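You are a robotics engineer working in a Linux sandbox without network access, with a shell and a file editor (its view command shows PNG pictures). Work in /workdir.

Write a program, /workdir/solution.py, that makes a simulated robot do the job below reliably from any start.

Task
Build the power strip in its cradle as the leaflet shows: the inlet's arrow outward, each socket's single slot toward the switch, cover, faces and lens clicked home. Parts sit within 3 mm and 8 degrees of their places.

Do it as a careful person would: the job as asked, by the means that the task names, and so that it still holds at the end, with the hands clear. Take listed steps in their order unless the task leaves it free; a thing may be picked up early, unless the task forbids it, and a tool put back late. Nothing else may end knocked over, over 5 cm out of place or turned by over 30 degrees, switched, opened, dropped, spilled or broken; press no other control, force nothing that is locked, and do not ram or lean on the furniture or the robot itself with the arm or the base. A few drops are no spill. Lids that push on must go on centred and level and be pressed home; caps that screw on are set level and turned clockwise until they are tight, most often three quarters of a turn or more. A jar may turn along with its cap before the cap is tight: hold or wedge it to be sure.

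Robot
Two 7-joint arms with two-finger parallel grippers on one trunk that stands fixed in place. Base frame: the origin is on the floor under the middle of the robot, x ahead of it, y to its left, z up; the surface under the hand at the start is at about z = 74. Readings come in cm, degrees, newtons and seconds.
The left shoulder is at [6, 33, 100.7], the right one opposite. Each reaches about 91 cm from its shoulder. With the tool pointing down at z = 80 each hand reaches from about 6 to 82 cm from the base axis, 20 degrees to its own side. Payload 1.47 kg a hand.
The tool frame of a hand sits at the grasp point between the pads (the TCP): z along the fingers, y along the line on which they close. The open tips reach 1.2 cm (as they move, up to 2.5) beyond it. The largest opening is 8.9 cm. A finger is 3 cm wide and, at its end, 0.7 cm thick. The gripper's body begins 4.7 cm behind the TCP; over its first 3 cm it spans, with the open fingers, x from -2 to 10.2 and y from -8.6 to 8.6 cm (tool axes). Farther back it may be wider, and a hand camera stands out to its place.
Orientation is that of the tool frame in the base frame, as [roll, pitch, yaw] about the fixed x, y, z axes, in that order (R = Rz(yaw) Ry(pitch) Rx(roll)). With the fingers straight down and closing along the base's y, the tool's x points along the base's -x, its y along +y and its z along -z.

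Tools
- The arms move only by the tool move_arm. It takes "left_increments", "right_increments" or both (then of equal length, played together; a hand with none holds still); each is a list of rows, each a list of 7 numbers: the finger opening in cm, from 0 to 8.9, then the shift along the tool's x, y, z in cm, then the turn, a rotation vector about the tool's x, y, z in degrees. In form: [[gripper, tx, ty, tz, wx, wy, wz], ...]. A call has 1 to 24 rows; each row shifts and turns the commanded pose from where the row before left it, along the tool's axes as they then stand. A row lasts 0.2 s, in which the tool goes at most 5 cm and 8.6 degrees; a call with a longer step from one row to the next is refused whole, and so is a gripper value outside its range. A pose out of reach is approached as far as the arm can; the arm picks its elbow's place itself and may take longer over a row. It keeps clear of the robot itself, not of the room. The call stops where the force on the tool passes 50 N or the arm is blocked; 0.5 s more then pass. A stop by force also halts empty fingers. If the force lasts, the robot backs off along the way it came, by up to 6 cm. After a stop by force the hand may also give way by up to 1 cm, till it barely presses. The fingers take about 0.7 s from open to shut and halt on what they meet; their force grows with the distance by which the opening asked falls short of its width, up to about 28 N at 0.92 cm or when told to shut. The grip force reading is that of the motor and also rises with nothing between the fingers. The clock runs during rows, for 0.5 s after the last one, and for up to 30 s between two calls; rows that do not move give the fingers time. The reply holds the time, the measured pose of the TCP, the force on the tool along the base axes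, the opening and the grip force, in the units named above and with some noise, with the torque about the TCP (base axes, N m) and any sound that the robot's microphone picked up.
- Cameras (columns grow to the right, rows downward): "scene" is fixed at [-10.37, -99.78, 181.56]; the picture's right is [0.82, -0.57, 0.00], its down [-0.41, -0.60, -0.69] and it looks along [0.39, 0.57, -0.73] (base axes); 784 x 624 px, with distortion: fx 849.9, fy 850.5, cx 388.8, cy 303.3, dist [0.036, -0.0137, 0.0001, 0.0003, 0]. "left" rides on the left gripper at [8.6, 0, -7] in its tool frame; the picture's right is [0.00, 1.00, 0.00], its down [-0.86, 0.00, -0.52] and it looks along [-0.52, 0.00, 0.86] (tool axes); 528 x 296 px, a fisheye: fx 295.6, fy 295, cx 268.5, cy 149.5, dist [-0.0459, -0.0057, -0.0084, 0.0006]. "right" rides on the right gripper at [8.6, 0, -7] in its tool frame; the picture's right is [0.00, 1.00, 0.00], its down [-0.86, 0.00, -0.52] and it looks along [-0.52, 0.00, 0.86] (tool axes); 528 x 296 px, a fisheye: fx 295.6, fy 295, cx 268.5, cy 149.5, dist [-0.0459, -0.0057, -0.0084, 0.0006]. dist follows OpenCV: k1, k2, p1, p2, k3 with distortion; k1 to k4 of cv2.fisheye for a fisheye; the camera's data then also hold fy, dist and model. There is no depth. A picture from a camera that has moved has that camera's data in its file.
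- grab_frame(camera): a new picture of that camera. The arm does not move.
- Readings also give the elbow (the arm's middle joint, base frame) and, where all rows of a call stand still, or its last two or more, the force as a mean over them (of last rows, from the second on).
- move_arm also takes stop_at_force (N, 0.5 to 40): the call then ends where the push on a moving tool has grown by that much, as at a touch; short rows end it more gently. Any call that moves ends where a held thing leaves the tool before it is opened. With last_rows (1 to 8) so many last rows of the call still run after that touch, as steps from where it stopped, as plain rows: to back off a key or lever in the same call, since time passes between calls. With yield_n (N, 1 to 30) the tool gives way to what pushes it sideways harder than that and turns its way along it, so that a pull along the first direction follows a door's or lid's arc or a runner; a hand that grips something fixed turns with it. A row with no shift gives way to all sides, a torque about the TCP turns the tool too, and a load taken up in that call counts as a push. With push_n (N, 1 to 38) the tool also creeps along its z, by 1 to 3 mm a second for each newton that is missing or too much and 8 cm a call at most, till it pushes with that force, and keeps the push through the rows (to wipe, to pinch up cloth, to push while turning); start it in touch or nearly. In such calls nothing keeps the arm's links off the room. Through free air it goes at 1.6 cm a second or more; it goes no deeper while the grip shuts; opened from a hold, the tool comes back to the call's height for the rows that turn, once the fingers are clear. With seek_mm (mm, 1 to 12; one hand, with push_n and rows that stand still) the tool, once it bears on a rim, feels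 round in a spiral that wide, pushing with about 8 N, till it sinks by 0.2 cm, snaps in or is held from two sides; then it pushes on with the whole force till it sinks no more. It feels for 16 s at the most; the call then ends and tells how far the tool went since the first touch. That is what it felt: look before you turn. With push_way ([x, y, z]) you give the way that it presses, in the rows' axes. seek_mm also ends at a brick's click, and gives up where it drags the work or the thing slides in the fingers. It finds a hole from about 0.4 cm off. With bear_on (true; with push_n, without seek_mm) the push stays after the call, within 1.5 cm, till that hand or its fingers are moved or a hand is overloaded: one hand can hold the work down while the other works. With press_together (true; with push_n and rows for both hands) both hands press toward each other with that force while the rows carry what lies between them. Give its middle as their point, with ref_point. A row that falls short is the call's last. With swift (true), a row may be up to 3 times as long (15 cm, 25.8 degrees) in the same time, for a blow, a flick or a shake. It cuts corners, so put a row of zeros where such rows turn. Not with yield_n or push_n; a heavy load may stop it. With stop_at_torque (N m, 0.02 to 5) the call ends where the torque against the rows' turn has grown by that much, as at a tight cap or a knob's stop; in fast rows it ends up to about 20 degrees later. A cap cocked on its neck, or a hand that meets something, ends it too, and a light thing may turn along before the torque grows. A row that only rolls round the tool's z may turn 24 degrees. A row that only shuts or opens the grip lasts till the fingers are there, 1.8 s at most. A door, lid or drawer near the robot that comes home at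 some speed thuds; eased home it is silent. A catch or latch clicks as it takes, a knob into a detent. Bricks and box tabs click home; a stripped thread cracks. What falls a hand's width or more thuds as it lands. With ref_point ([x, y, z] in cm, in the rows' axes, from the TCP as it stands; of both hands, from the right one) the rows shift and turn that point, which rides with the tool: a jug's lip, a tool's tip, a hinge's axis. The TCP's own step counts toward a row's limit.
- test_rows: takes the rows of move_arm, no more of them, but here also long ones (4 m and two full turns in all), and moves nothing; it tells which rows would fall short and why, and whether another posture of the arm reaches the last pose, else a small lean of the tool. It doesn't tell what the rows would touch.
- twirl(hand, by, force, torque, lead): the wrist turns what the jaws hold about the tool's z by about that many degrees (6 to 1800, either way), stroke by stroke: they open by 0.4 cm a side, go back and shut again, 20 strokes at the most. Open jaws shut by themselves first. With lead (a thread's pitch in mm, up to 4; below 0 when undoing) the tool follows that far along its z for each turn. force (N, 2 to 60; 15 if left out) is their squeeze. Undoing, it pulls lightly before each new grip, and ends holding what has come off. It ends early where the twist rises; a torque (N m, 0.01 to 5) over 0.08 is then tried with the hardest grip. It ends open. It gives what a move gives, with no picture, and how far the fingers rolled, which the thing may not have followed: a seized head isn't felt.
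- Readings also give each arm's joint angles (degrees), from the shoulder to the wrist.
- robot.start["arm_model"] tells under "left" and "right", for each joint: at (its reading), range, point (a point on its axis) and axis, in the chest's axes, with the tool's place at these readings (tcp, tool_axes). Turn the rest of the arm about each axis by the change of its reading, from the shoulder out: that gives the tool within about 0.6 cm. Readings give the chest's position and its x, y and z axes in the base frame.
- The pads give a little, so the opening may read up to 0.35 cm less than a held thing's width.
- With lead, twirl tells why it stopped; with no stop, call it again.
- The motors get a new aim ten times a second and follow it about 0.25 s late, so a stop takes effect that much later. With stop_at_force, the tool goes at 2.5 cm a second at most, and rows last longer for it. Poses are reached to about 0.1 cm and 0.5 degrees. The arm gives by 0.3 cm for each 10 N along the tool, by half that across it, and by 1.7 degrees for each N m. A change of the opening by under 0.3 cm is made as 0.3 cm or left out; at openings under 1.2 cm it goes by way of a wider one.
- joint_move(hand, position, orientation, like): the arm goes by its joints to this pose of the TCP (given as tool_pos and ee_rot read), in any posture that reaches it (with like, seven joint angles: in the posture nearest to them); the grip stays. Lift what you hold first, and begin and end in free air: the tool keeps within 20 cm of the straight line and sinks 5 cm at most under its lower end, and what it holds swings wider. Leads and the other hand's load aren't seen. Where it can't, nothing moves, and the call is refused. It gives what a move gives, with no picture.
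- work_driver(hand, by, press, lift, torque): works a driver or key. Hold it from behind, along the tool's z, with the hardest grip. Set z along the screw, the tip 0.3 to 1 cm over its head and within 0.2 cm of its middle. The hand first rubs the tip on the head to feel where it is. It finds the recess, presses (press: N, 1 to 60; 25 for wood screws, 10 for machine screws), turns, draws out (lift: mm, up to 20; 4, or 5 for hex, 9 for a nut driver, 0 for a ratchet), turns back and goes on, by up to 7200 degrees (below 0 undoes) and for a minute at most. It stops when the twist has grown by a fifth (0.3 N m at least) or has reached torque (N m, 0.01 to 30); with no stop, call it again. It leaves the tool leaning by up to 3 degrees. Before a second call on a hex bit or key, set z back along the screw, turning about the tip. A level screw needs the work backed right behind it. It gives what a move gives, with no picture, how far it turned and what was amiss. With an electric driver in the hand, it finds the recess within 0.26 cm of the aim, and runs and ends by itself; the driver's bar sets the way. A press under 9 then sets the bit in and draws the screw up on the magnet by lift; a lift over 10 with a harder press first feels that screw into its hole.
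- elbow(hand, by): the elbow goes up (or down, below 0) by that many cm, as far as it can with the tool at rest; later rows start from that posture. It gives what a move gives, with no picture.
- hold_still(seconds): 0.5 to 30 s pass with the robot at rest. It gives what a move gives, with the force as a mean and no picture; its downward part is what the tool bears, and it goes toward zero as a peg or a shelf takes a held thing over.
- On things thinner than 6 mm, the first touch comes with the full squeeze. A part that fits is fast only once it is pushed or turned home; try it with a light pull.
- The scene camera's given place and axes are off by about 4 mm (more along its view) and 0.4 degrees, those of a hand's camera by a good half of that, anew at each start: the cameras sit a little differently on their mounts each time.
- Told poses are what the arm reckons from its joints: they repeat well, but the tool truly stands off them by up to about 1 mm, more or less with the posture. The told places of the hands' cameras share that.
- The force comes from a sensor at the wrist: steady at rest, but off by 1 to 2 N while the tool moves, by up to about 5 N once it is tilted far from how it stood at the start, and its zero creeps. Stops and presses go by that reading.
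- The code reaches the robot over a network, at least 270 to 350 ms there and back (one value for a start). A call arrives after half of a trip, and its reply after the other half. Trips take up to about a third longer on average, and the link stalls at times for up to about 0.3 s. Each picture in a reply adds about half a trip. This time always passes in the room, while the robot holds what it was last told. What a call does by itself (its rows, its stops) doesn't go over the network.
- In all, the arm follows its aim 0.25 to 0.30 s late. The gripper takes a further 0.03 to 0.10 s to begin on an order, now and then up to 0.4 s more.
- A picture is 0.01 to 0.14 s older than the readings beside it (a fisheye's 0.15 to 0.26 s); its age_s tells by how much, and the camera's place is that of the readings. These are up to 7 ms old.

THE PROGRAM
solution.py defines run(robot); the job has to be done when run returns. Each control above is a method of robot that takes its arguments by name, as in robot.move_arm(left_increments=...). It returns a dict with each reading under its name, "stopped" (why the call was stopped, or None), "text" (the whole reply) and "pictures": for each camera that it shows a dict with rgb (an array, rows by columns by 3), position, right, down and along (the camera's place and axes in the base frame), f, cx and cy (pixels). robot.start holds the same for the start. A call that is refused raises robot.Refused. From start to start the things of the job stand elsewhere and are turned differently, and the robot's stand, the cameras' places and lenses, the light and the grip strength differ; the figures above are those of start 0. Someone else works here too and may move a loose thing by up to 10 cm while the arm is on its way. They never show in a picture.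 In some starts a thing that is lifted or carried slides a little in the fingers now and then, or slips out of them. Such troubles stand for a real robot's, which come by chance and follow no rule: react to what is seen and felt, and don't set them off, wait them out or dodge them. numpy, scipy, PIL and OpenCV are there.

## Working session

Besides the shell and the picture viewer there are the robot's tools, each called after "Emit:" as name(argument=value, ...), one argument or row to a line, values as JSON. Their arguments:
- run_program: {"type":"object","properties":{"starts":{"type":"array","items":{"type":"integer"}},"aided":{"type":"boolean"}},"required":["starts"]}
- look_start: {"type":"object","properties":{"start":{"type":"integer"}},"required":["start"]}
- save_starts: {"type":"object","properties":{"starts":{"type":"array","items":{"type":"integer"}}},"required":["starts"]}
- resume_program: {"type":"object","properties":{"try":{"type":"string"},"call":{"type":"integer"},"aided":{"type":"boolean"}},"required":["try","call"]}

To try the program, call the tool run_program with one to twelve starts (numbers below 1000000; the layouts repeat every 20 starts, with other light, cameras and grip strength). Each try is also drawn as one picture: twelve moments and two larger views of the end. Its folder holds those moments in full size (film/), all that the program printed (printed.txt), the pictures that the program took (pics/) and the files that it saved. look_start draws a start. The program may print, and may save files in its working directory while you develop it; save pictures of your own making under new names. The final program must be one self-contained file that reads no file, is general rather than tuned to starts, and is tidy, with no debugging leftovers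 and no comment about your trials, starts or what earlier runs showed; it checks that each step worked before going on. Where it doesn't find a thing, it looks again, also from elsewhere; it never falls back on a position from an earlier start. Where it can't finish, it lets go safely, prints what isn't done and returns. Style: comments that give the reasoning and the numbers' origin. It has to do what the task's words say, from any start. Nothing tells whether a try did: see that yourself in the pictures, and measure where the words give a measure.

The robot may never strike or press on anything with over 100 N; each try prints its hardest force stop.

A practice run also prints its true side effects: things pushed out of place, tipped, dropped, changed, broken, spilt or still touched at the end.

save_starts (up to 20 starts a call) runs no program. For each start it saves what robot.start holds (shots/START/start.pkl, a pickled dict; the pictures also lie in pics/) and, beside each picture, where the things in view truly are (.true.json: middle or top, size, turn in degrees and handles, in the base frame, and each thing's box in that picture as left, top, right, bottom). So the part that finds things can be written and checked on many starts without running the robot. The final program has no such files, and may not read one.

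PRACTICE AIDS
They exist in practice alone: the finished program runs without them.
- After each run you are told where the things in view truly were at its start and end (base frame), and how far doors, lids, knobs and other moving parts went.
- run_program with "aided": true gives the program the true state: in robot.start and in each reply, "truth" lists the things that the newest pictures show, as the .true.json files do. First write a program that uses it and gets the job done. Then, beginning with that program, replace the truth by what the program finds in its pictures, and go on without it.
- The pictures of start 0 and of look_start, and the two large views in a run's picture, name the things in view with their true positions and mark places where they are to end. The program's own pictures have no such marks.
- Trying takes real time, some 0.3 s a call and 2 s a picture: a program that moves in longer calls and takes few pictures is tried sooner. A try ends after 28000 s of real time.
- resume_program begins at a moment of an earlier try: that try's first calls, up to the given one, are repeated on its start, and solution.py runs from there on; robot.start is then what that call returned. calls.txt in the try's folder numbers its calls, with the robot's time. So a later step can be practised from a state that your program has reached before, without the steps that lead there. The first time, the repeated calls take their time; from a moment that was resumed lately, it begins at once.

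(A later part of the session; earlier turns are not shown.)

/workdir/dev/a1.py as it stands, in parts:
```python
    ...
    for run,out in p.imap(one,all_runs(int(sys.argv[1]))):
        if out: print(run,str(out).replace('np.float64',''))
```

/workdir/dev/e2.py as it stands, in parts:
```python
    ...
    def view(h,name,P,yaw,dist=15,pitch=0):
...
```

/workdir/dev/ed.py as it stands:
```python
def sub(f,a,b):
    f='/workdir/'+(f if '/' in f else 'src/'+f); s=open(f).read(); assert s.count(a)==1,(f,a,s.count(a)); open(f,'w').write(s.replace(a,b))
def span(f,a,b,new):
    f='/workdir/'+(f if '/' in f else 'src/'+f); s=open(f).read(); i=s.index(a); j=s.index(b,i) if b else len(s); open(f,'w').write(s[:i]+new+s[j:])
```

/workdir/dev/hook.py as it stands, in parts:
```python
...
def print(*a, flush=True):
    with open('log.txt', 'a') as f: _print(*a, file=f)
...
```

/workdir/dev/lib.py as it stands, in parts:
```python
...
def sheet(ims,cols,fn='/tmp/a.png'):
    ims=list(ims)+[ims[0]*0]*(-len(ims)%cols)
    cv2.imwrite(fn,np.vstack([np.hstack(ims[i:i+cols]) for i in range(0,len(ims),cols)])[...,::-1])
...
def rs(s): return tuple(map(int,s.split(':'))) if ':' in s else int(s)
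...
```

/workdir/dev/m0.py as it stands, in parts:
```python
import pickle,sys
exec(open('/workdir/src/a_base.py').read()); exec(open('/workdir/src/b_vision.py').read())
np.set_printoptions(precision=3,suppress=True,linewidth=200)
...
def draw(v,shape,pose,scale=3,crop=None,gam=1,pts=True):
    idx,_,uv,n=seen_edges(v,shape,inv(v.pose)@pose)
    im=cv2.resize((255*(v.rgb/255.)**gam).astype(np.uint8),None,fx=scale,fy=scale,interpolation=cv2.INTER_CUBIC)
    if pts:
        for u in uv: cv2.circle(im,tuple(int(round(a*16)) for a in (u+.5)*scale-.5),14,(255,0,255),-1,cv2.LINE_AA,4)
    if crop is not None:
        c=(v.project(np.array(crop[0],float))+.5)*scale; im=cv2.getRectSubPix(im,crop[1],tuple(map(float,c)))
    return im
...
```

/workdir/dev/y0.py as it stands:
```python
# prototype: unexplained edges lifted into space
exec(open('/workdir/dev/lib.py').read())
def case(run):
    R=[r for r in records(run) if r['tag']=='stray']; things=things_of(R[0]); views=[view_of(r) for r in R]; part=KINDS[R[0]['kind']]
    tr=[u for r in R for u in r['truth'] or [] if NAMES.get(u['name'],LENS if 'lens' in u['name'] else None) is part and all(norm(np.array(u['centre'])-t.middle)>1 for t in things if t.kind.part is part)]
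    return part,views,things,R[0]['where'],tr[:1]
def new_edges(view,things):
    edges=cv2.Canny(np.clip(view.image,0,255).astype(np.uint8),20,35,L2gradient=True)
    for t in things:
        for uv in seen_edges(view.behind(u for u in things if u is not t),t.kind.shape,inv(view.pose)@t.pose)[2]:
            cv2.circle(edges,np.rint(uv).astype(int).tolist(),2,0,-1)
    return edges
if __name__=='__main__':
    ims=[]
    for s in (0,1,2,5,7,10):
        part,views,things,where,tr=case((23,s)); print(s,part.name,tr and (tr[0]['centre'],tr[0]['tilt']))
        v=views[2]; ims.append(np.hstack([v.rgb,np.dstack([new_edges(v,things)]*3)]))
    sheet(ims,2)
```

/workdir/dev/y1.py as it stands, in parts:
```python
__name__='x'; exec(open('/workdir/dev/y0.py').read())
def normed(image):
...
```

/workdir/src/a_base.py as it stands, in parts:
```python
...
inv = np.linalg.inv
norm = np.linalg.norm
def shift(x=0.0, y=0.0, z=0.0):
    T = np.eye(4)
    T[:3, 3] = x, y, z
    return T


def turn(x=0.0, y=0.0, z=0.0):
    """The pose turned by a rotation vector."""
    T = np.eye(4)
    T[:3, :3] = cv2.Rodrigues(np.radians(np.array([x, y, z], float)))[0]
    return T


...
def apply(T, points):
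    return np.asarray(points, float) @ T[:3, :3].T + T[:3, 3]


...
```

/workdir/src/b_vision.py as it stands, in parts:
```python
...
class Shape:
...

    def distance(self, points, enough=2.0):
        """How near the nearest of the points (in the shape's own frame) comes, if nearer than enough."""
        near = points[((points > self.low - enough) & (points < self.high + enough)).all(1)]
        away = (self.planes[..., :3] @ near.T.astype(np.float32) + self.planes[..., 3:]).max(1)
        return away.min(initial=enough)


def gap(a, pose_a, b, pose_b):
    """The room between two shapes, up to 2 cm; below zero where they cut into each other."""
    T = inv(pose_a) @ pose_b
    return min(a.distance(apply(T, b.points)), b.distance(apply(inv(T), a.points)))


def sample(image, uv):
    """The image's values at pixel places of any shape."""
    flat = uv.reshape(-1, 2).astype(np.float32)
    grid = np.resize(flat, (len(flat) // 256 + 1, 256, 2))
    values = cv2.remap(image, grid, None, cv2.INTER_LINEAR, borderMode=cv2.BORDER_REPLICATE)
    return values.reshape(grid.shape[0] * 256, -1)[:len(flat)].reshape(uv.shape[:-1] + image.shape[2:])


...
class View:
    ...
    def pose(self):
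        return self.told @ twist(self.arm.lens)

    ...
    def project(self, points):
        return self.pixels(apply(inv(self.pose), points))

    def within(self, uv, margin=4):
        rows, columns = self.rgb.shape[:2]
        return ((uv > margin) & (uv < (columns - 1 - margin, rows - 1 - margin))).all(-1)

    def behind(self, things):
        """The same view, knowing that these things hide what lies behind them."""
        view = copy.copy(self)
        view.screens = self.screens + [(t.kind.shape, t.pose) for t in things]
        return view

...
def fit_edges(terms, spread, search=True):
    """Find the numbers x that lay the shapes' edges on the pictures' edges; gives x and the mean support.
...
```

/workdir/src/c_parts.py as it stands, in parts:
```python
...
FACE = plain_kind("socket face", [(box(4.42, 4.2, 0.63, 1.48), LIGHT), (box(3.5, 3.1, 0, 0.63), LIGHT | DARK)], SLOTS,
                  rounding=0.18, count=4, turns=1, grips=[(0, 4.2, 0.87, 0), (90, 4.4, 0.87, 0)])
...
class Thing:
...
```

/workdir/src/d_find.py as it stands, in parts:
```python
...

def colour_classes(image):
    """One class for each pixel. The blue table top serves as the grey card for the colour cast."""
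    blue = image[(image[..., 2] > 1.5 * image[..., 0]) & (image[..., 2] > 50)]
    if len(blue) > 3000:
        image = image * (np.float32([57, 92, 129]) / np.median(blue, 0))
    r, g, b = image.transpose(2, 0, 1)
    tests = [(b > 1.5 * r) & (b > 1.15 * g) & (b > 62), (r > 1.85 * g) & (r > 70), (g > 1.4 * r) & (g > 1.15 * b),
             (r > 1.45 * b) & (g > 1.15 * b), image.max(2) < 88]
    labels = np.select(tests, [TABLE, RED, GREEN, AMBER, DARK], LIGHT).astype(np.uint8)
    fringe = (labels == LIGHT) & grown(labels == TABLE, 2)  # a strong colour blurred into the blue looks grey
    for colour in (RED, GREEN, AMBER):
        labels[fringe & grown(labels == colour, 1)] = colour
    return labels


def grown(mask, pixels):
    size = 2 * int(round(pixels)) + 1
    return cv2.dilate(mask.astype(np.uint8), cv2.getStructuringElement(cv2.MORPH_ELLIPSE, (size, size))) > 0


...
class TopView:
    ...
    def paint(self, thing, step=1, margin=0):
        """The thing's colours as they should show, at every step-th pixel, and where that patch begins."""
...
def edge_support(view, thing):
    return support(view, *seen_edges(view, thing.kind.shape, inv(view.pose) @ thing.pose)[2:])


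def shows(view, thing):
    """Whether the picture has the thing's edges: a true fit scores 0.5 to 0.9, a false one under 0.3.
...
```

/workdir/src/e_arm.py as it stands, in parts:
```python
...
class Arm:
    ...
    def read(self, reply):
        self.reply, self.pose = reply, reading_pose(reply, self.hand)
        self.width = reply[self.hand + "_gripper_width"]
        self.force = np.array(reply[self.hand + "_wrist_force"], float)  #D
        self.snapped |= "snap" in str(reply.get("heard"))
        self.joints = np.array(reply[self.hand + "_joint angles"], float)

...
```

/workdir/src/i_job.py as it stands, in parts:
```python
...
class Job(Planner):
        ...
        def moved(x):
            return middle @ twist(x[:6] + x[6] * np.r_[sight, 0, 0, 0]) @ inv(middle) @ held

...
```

View /tmp/a.png

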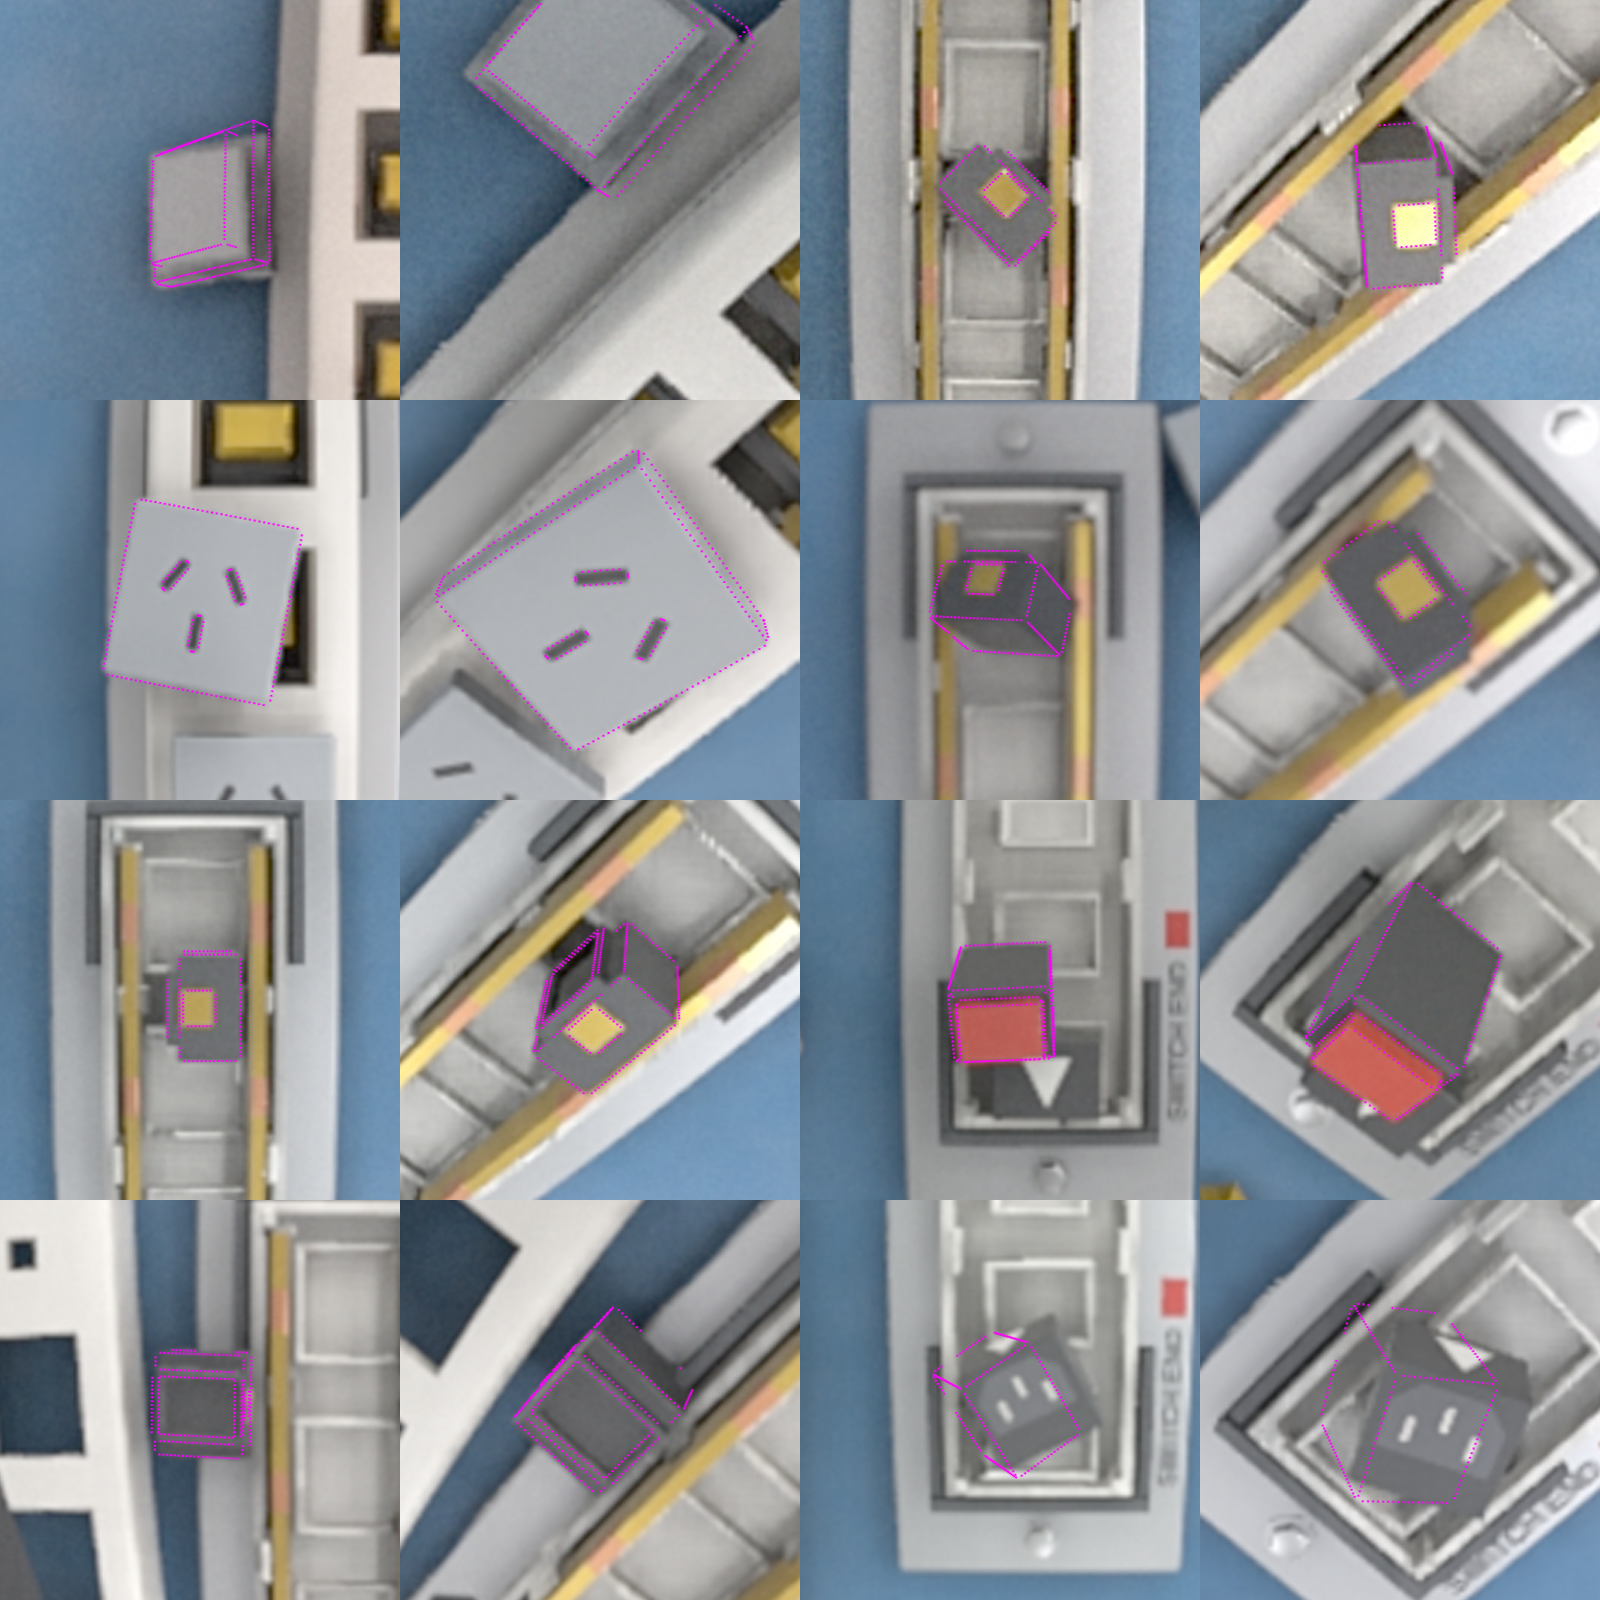

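```bash
cd /workdir && python3 - <<'E'
exec(open('dev/ed.py').read())
span('d_find.py','def colour_classes(image):','    r, g, b =','''def balanced(image):
    """Without its colour cast; the blue table top serves as the grey card."""
    blue = image[(image[..., 2] > 1.5 * image[..., 0]) & (image[..., 2] > 50)]
    return image * (np.float32([57, 92, 129]) / np.median(blue, 0)) if len(blue) > 3000 else image


def colour_classes(image, darkest_light=88):
    """One class for each pixel."""
    image = balanced(image)
''')
sub('d_find.py','image.max(2) < 88]','image.max(2) < darkest_light]')
sub('b_vision.py','''    def distance(self, points, enough=2.0):
        """How near the nearest of the points (in the shape's own frame) comes, if nearer than enough."""
        near = points[((points > self.low - enough) & (points < self.high + enough)).all(1)]
        away = (self.planes[..., :3] @ near.T.astype(np.float32) + self.planes[..., 3:]).max(1)
        return away.min(initial=enough)
''','''    def distances(self, points, enough=2.0):
        """How far outside the points (in the shape's own frame) lie, up to enough."""
        near = ((points > self.low - enough) & (points < self.high + enough)).all(1)
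        away = np.full(len(points), enough)
        away[near] = (self.planes[..., :3] @ points[near].T.astype(np.float32) + self.planes[..., 3:]).max(1).min(0)
        return np.minimum(away, enough)
''')
sub('b_vision.py','min(a.distance(apply(T, b.points)), b.distance(apply(inv(T), a.points)))','min(a.distances(apply(T, b.points)).min(), b.distances(apply(inv(T), a.points)).min())')
E
cat >> src/d_find.py <<'E'


# --------------------------------------------------------------------------------------------------
# Finding a part that has fallen on other things, where it may lie at any height and tilt
# --------------------------------------------------------------------------------------------------

def colour_mask(view, part):
    """The pixels that could belong to the part, with the marks on it closed over."""
    mask = colour_classes(view.image, 105) & (part.paint[0][1] | part.telltale) > 0
    if part is FACE:  # bluer and darker than the cover
        red, _, blue = balanced(view.image).transpose(2, 0, 1)
        mask &= (blue > 1.045 * red) & (blue < 205)
    return (~grown(~grown(mask, 3), 3)).astype(np.float32)


def filling_poses(size, inside, outside, cell):
    """Unlike poses, the best first, in which a box of that size has much of one field inside it and little
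    of the other just outside it. Many are drawn at random, and the best are improved by ever smaller steps.
    """
    random = np.random.default_rng(0)
    skin = random.uniform(-1, 1, (60, 3))
    skin /= np.abs(skin).max(1, keepdims=True)
    layers = ((inside, size / 4, 0.3), (inside, size / 2 - 0.2, 1.0), (outside, size / 2 + 0.3, -0.6))

    def merit(x):
        back = Rotation.from_rotvec(-x[:, 3:], degrees=True).as_matrix()
        return sum(weight * ndimage.map_coordinates(field, (x[:, None, :3] + skin * half @ back).T / cell, order=0).mean(0)
                   for field, half, weight in layers)

    core = ndimage.uniform_filter(inside, int(size.min() / cell)).ravel().clip(1e-3) ** 6
    centres = np.unravel_index(random.choice(len(core), 20000, p=core / core.sum()), inside.shape)
    x = np.c_[np.transpose(centres) * cell, Rotation.random(20000, 0).as_rotvec(degrees=True)]
    score = merit(x)
    for keep, scatter in [(2000, 0.4)] * 5 + [(500, 0.25)] * 20 + [(200, 0.1)] * 30:
        best = np.argsort(-score)[:keep]
        x, score = x[best], score[best]
        near = x + scatter * np.repeat([1, 45], 3) * random.standard_normal(x.shape)
        better = merit(near)
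        x, score = np.where((better > score)[:, None], near, x), np.maximum(better, score)
    poses = []
    for T in map(twist, x[np.argsort(-score)]):
        if all(norm((T - U)[:3, 3]) > 0.6 or np.abs(np.diag(inv(T) @ U)).min() < 0.95 for U in poses):
            poses.append(T)
    return poses


def fit_freely(thing, views, slack=0.25):
    """The thing shifted and tilted every way to lie on the edges in all the views, and what they speak for it."""
    terms = [(view, thing.kind.shape, lambda x, back=inv(view.pose): back @ thing.moved(x)) for view in views]
    fitted = Thing(thing.kind, thing.moved(fit_edges(terms, slack * np.repeat([1, 32], 3))[0]))
    return fitted, sum((edge_support(view, fitted) - 0.3).sum() for view in views)


def find_stray(part, views, centre, things):
    """The part anywhere within 12 cm of a point on the table, or None.

    It is in the space that has its colour from every side and that no known thing fills.
    """
    cell, cells = 0.2, (120, 120, 50)
    corner = centre - (12, 12, 0.6)
    grid = corner + cell * np.indices(cells).reshape(3, -1).T
    pixels = [view.project(grid) for view in views]
    seen = [view.within(uv) for view, uv in zip(views, pixels)]
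    votes = sum(within * sample(colour_mask(view, part), uv) for view, uv, within in zip(views, pixels, seen))
    coloured = (votes / np.maximum(sum(seen), len(views) - 1)) ** 3
    filled = grid[:, 2] < centre[2]
    for thing in things:
        filled |= thing.kind.shape.distances(apply(inv(thing.pose), grid), 0.1) < 0
    fields = [ndimage.gaussian_filter(np.where(filled, value, coloured).reshape(cells), 0.7) for value in (-0.5, 0)]
    views = [view.behind(things) for view in views]
    flips = [turn(), turn(x=180), turn(y=180), turn(z=180)][:2 if part.turns > 1 else 4]
    fits = [fit_freely(Thing(part, shift(*corner) @ T @ flip @ shift(*-part.middle)), views)
            for T in filling_poses(part.size, *fields, cell)[:20] for flip in flips]
    fits += [fit_freely(thing, views, 0.4) for thing, _ in sorted(fits, key=lambda fit: -fit[1])[:5]]
    fits = [fit for fit in fits if all(gap(t.kind.shape, t.pose, part.shape, fit[0].pose) > -0.3 for t in things)]
    best, _ = max(fits, key=lambda fit: fit[1], default=(None, 0))
    dbg("stray", best and (best.middle, np.degrees(np.arccos(best.pose[2, 2])), _, [edge_support(v, best).mean().round(2).item() for v in views]))  #D
    return best if best and 2 * sum(shows(view, best) for view in views) >= len(views) else None
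E
cat > dev/y2.py <<'E'
__name__='x'; exec(open('/workdir/dev/y0.py').read())
MSG=[]
def dbg(*a): MSG.append(a)
def one(run):
    part,views,things,where,tr=case(run); t0=time.process_time()
    t=find_stray(part,views,np.array([*where[:2],74.02]),things)
    msg='%s %s truth %s %.0fs %s %s\n'%(run,part.name,tr and (tr[0]['centre'],tr[0]['tilt']),time.process_time()-t0,bool(t),str(MSG[-1][1]).replace('np.float64','').replace('array',''))
    ims=[]
    for v in views[1:5:2]*bool(t):
        c=np.clip(v.project(t.middle),[70,70],[458,226]).astype(int)*3; ims.append(draw(v.behind(things),[t],3,.6,False)[c[1]-200:c[1]+200,c[0]-200:c[0]+200])
    return msg,ims
import multiprocessing as mp
__name__='__main__'; one.__module__='__main__'
cv2.setNumThreads(1); ims=[]
with mp.Pool(2) as p:
    for m,i in p.imap(one,[rs(s) for s in sys.argv[1:]]): print(re.sub(r'(\.\d\d)\d+',r'\1',m) if (re:=__import__('re')) else m,end='',flush=True); ims+=i
sheet(ims,4)
E
OMP_NUM_THREADS=1 python3 dev/y2.py 23:0 23:1 23:2 23:3 23:4 23:5 23:7 23:10 23:11
```

```text
(23, 0) socket face truth ([63.4, -15.9, 75.2], 168) 27s True (([ 63.47, -15.89,  75.09]), (169.21), (559.69), [0.69, 0.56, 0.83, 0.72, 0.6, 0.54])
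(23, 1) contact block truth ([46.7, -8.2, 76.8], 100) 14s True (([46.77, -8.2 , 76.83]), (100.23), (366.17), [0.62, 0.56, 0.61, 0.59, 0.74, 0.64])
(23, 2) socket face truth [] 27s True (([ 53.11, -21.63,  79.77]), (1.05), (730.31), [0.7, 0.66, 0.77, 0.77, 0.84, 0.82])
(23, 3) contact block truth ([42.0, -26.0, 77.2], 110) 15s True (([ 41.97, -26.04,  77.16]), (109.56), (354.24), [0.55, 0.49, 0.57, 0.75, 0.59, 0.43])
(23, 4) contact block truth ([46.6, -23.8, 76.9], 90) 14s True (([ 46.66, -23.83,  76.9 ]), (90.15), (411.61), [0.47, 0.69, 0.59, 0.62, 0.63, 0.64])
(23, 5) switch truth ([43.0, 8.6, 78.0], 17) 15s True (([43.02,  8.66, 78.01]), (16.78), (562.88), [0.61, 0.63, 0.57, 0.64, 0.69, 0.77])
(23, 7) contact block truth ([46.0, -13.4, 75.8], 0) 14s True (([ 46.03, -13.35,  75.78]), (1.30), (399.29), [0.48, 0.5, 0.64, 0.58, 0.59, 0.5])
(23, 10) inlet truth ([52.1, 9.0, 76.9], 83) 26s True (([52.13,  9.03, 76.91]), (81.88), (325.38), [0.65, 0.48, 0.46, 0.59, 0.75, 0.53])
(23, 11) switch truth ([57.9, 15.5, 75.3], 90) 13s True (([57.82, 15.64, 75.34]), (89.20), (228.93), [0.68, 0.7, 0.31, 0.15, 0.0, 0.64])
```

```bash
cd /workdir && ls && wc -l src/* && cat mk.sh && cat dev/hook.py
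```

```text
__pycache__
dev
mk.sh
pics
res.sh
runs
shots
solution.py
src
start0
    63 src/a_base.py
   287 src/b_vision.py
   186 src/c_parts.py
   324 src/d_find.py
   199 src/e_arm.py
   185 src/f_bench.py
   217 src/g_hands.py
   195 src/h_plan.py
   349 src/i_job.py
  2005 total
#!/bin/bash
# dev build: mk.sh [extra python line]; final build: mk.sh final
cd /workdir
if [ "$1" = final ]; then cat src/*.py | grep -v '  #D$' | sed 's/#F //' > solution.py
else (cat src/*.py dev/hook.py; echo "DEV_STEPS=99"; echo "$1") > solution.py; fi
python3 -m py_compile solution.py && wc -l solution.py


import pickle, time, traceback
np.set_printoptions(precision=2, suppress=True, linewidth=220)
DEV = dict(n=0, t0=time.time(), calls=0, robot=None, log=[])
_print = print
def print(*a, flush=True):
    with open('log.txt', 'a') as f: _print(*a, file=f)
def dbg(*a):
    print('[%d]' % DEV['calls'], *[round(float(x), 2) if isinstance(x, (float, np.floating)) else x for x in a], flush=True)
def dbg_move(arm, rows, options):
    off = np.r_[(arm.pose - arm.aim)[:3, 3], untwist(arm.pose @ inv(arm.aim))[3:]]
    extra = {k: v for k, v in arm.reply.items() if not k.startswith(('left', 'right', 'chest', 'stopped in')) and k not in ('truth', 'text', 'time_s', 'stopped', 'pictures')}
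    print('    .%d' % DEV['calls'], arm.hand[0], len(rows), options or '', arm.pose[:3, 3], 'off', off, 'F', arm.force, 'w', arm.width, 'J', arm.joints[[2, 3, 6]].round(), (arm.reply['stopped'] or '').replace('the force on the tool changed by as much as was asked; the commanded pose now lies on the row\'s line, as far along as the tool got','F'), extra or '', flush=True)
def _draw(view, sets, tag, labels=()):
    k = 2
    im = cv2.resize((255 * (view.rgb / 255.) ** .7).astype(np.uint8), None, fx=k, fy=k, interpolation=cv2.INTER_CUBIC)
    for n, uv in enumerate(sets):
        for u in uv: cv2.circle(im, tuple(int(round(a * 16)) for a in (u + .5) * k - .5), 7, (255, 0, 255) if n == 0 or labels else (0, 255, 0), -1, cv2.LINE_AA, 4)
        if labels and len(uv): cv2.putText(im, labels[n], tuple(int(a) for a in uv.min(0) * k), 0, .45, (255, 255, 0), 1)
    cv2.imwrite('v%03d_%s.jpg' % (DEV['calls'], tag), im[..., ::-1], [cv2.IMWRITE_JPEG_QUALITY, 88])
def kind_id(k): return k.name if k.part is k else '%s %d' % (k.name, k.part.toppled.index(k))
ALL_KINDS = {kind_id(k): k for p in list(globals().values()) if isinstance(p, Kind) for k in [p] + p.toppled}
def _keep(tag, view, things, **more):
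    d = {k: v for k, v in view.data.items() if k != 'rgb'}
    d['png'] = cv2.imencode('.png', view.rgb)[1]
    rec = dict(tag=tag, call=DEV['calls'], pic=d, hand=view.arm.hand, lens=view.arm.lens.copy(), mount=view.arm.mount, width=view.arm.width,
               things=[(kind_id(t.kind), t.pose.copy(), t.loose, t.seen_from) for t in things], truth=DEV.get('truth'), expect=DEV.get('expect'), **more)
    with open('log.pkl', 'ab') as f: pickle.dump(rec, f)
def dbg_view(tag, view, things):
    _draw(view, [seen_edges(view, t.kind.shape, inv(view.pose) @ t.pose)[2] for t in things], tag, [t.kind.name.split()[-1][:5] + kind_id(t.kind)[-1] * (t.kind.part is not t.kind) for t in things])
    _keep(tag, view, things)
def dbg_terms(tag, view, terms, x):
    _draw(view, [seen_edges(v, s, p(x))[2] for v, s, p in terms], tag)
    job = DEV['job']
    _keep(tag, view, job.bench.things, load=view.arm.load and (kind_id(view.arm.load[0].kind), view.arm.load[1]))
def dbg_find(*a): pass
def dbg_tries(tries, views):
    if len(views) > 1: dbg('IDENTIFY', len(views), ['%s %.0f: %.0f' % (kind_id(t.kind), heading(t.pose), s) for s, t in sorted(tries, key=lambda p: -p[0])[:3]])
def dbg_things(things):
    for t in things: dbg('  thing', t.kind.name, t.middle, heading(t.pose), t.seen_from, t.loose)
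class _Robot:
    def __init__(s, r): s._r = r; s.start = r.start; s.Refused = r.Refused
    def __getattr__(s, n):
        f = getattr(s._r, n)
        def g(**k):
            DEV['calls'] += 1
            r = f(**k)
            if 'truth' in r and n == 'grab_frame': DEV['truth'] = r['truth']
            return r
        return g
import io, base64
class _P(pickle.Pickler):
    def persistent_id(s, o):
        if isinstance(o, _Robot): return 'robot'
        if isinstance(o, Kind): return 'kind:' + kind_id(o)
        if o is DEV['robot'].Refused: return 'refused'
        if isinstance(o, type) and o.__module__ == Job.__module__: return 'cls:' + o.__name__
class _U(pickle.Unpickler):
    def persistent_load(s, i):
        if i == 'robot': return DEV['robot']
        if i[:4] == 'cls:': return globals()[i[4:]]
        if i == 'refused': return DEV['robot'].Refused
        return ALL_KINDS[i[5:]]
def dbg_state(job):
    with open('state%04d.pkl' % DEV['calls'], 'wb') as f: _P(f).dump(job.__dict__)
    dbg('STATE step', job.done, 'time', max(a.reply['time_s'] for a in job.arms))
RESUME = None
_run = run
_init = Job.__init__
def _init2(self, robot):
    DEV['job'] = self; DEV['robot'] = robot
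    if RESUME:
        import zlib
        self.__dict__.update(_U(io.BytesIO(zlib.decompress(base64.b64decode(RESUME[1])))).load()); DEV['calls'] = RESUME[0]
    else: _init(self, robot)
Job.__init__ = _init2
def run(robot):
    try: _run(_Robot(robot))
    except Exception: print(traceback.format_exc())
    _print('real', round(time.time() - DEV['t0']), 'cpu', round(time.process_time()), 'steps', DEV['job'].done, [l.strip()[:70] for l in open('log.txt') if 'TROUBLE' in l or 'Not done' in l or 'Error' in l][:8])

# ---- test of righting: lay parts over on purpose before their step
DEV_TOPPLE = ()
_fit = Job.fit_part
def _lay(job, thing, angle):
    k = copy.copy(thing.kind); k.grips = [(angle, k.size[1 - angle // 90 % 2], max(.25, k.size[2] - 2), 0)]
    E = job.tippings(k)
    for _ in range(4):
        p = job.direct_plan(thing, E) or job.relay_plan(thing, E)
        thing = job.look_closely(p); p = job.pick_plan(thing, Ending(*p[:6]))
        job.pick(p); job.set_down(p.arm, p.goal)
        if p.action == 'tip': return p.goal
        thing = Thing(thing.kind, p.goal); job.bench.things.append(thing)
def _verdict(job, part):
    if DEV.get('expect') is not None:
        E = DEV['expect']; t = min(job.bench.loose(part), key=lambda t: norm(t.middle - E[:3, 3])); P = t.pose @ t.kind.lie
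        err = min(norm(untwist(inv(P) @ E @ turn(z=360 * i / part.turns))[3:]) for i in range(part.turns))
        dbg('VERDICT', part.name, kind_id(t.kind), 'RIGHT' if err < 35 else 'WRONG', round(err), [(u['centre'], u['yaw'], u['tilt']) for u in DEV.get('truth') or [] if norm(np.array(u['centre']) - t.middle) < 1.5])
_set = Job.set_down
def _set2(job, arm, goal):
    DEV['expect'] = goal @ arm.load[0].kind.lie; _set(job, arm, goal)
Job.set_down = _set2
def _drop_rail(job, n):
    p = job.plan(RAIL, job.insertions(RAIL, job.strip @ STEPS[1][1])); thing = job.look_closely(p); p = job.pick_plan(thing, Ending(*p[:6])); job.pick(p); arm = p.arm
    for spot in job.free_spots(np.array([42., -20.]), RAIL):
        goal = shift(*spot) @ turn(z=heading(thing.pose) + n % 5 * 20)
        if job.bench.clear_for(RAIL, goal) and job.hand_room(arm, goal @ p.grasp, 5) > 1: break
    job.travel(arm, goal @ p.grasp); arm.go(between(arm.aim, shift(z=3) @ goal @ p.grasp @ turn(x=15 * (n % 2 * 2 - 1)))); arm.load = None; arm.grip(5); arm.go(between(arm.aim, shift(z=7) @ goal @ p.grasp)); job.last_seen[RAIL] = goal[:3, 3]
def _stock(job, part):
    job.resolve_doubts()
    while len(job.bench.all_of(part)) < part.count: job.search(part, job.last_seen[part])
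    _verdict(job, part)
def _fit2(job, part, place):
    n = DEV.setdefault('seed', int(abs(job.strip[0, 3]) * 100)) + job.done
    if job.done in DEV_TOPPLE and (part.toppled) and DEV.get('toppled') != job.done:
        DEV['toppled'] = job.done
        try:
            if part is RAIL: _drop_rail(job, n)
            else:
                things = sorted(job.bench.loose(part), key=lambda t: -norm(t.middle[:2] - MIDDLE)); _lay(job, things[0], n % 4 * 90 * (part is not LENS)); _stock(job, part)
                t = [t for t in job.bench.loose(part) if t.kind is not part]
                if t and (n % 3 == 2 or part in (FACE, LENS) and n % 2) and part is not SWITCH: _lay(job, t[0], 180); _stock(job, part)
                for _ in range(8):
                    if all(t.kind is part for t in job.bench.loose(part)): break
                    p = job.plan(part, []); dbg('PLAN', kind_id(p.thing.kind), p.action, p.arm.hand, p.thing.middle); t = job.look_closely(p); p = t and job.pick_plan(t, Ending(*p[:6]))
                    if p:
                        job.pick(p); job.set_down(p.arm, p.goal)
                        if p.action == 'set down': job.bench.things.append(Thing(t.kind, p.goal))
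                    _stock(job, part)
        except Exception:
            print('DEV', traceback.format_exc())
            if job.working.load: job.put_aside(job.working)
    DEV['expect'] = None
    if DEV_NOFIT and job.done > 2: return
    return _fit(job, part, place)
DEV_NOFIT = False
Job.fit_part = _fit2

# ---- simulated slips: open the fingers late in the carry
DEV_DROP = None   # function (seed, step) -> rows before the end, or None
DEV_RECORD = False
_play = Arm.play
_insert = Job.insert
def _insert2(job, plan):
    seed = DEV.setdefault('seed', int(abs(job.strip[0, 3]) * 1000 + abs(job.strip[1, 3]) * 1000))
    DEV['drop'] = None
    if DEV_DROP and DEV.get('dropped') != job.done:
        DEV['drop'] = DEV_DROP(np.random.default_rng([seed, job.done]), job.done, seed); DEV['dropped'] = job.done; DEV['goal'] = plan.goal
    return _insert(job, plan)
Job.insert = _insert2
def _play2(arm, poses, **options):
    k = DEV.get('drop')
    if k is None or not arm.load or options or norm((poses[-1] @ arm.load[1] - DEV['goal'])[:2, 3]) > .5: return _play(arm, poses, **options)
    DEV['drop'] = None
    if len(poses) > 24: _play(arm, poses[:-12]); poses = poses[-12:]
    steps = [untwist(inv(a) @ b) for a, b in zip([arm.aim] + poses, poses)]
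    wide = arm.width + 1.0
    rows = [[float(v) for v in (arm.opening if i < len(steps) - 1 - k else wide, *s)] for i, s in enumerate(steps)]
    arm.read(arm.robot.move_arm(**{arm.hand + '_increments': rows})); arm.aim = arm.pose; arm.opening = wide
    (thing, held), arm.load = arm.load, None
    dbg('DROPPED', thing.kind.name, k, (arm.pose @ held)[:3, 3]); DEV['lost'] = thing.kind.part, (arm.pose @ held)[:3, 3]
    raise Slip(thing.kind, (arm.pose @ held)[:3, 3])
Arm.play = _play2
_look_at = Hands.look_at
class _Lost(BaseException): pass
_search = Hands.search
def _search2(job, kind, near):
    DEV['looks'] = 0
    try: return _search(job, kind, near)
    finally: DEV['looks'] = None
def _look_at2(job, point, distance, yaws, leans):
    if DEV_RECORD and DEV.get('looks') is not None and distance >= 30:
        DEV['looks'] += 1
        if DEV['looks'] > 3 and DEV.get('lost'):
            kind, where = DEV['lost']; p = np.array([where[0], where[1], job.bench.level + 2]); dbg_state(job)
            for d, yaw, leans in [(26, 180, (DOWN, 15)), (26, 90, (DOWN, 15))] + [(20, y, (5, 20)) for y in (45, 135, 225, 315)]:
                v = _look_at(job, p, d, [yaw], leans)
                if v: _keep('stray', v, job.bench.things, kind=kind.name, where=where); _draw(v, [], 'stray')
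            dbg('LOST', kind.name, where, [(u['name'], u['centre'], u['yaw'], u['tilt']) for u in DEV.get('truth') or [] if u.get('tilt', 0) > 3])
            raise _Lost()
    return _look_at(job, point, distance, yaws, leans)
Hands.search = _search2; Hands.look_at = _look_at2
_run2 = run
def run(robot):
    try: _run2(robot)
    except _Lost: _print('LOST', DEV['job'].done, DEV['lost'][0].name, [l.split('DROPPED ')[1][:16] for l in open('log.txt') if 'DROPPED' in l])
```

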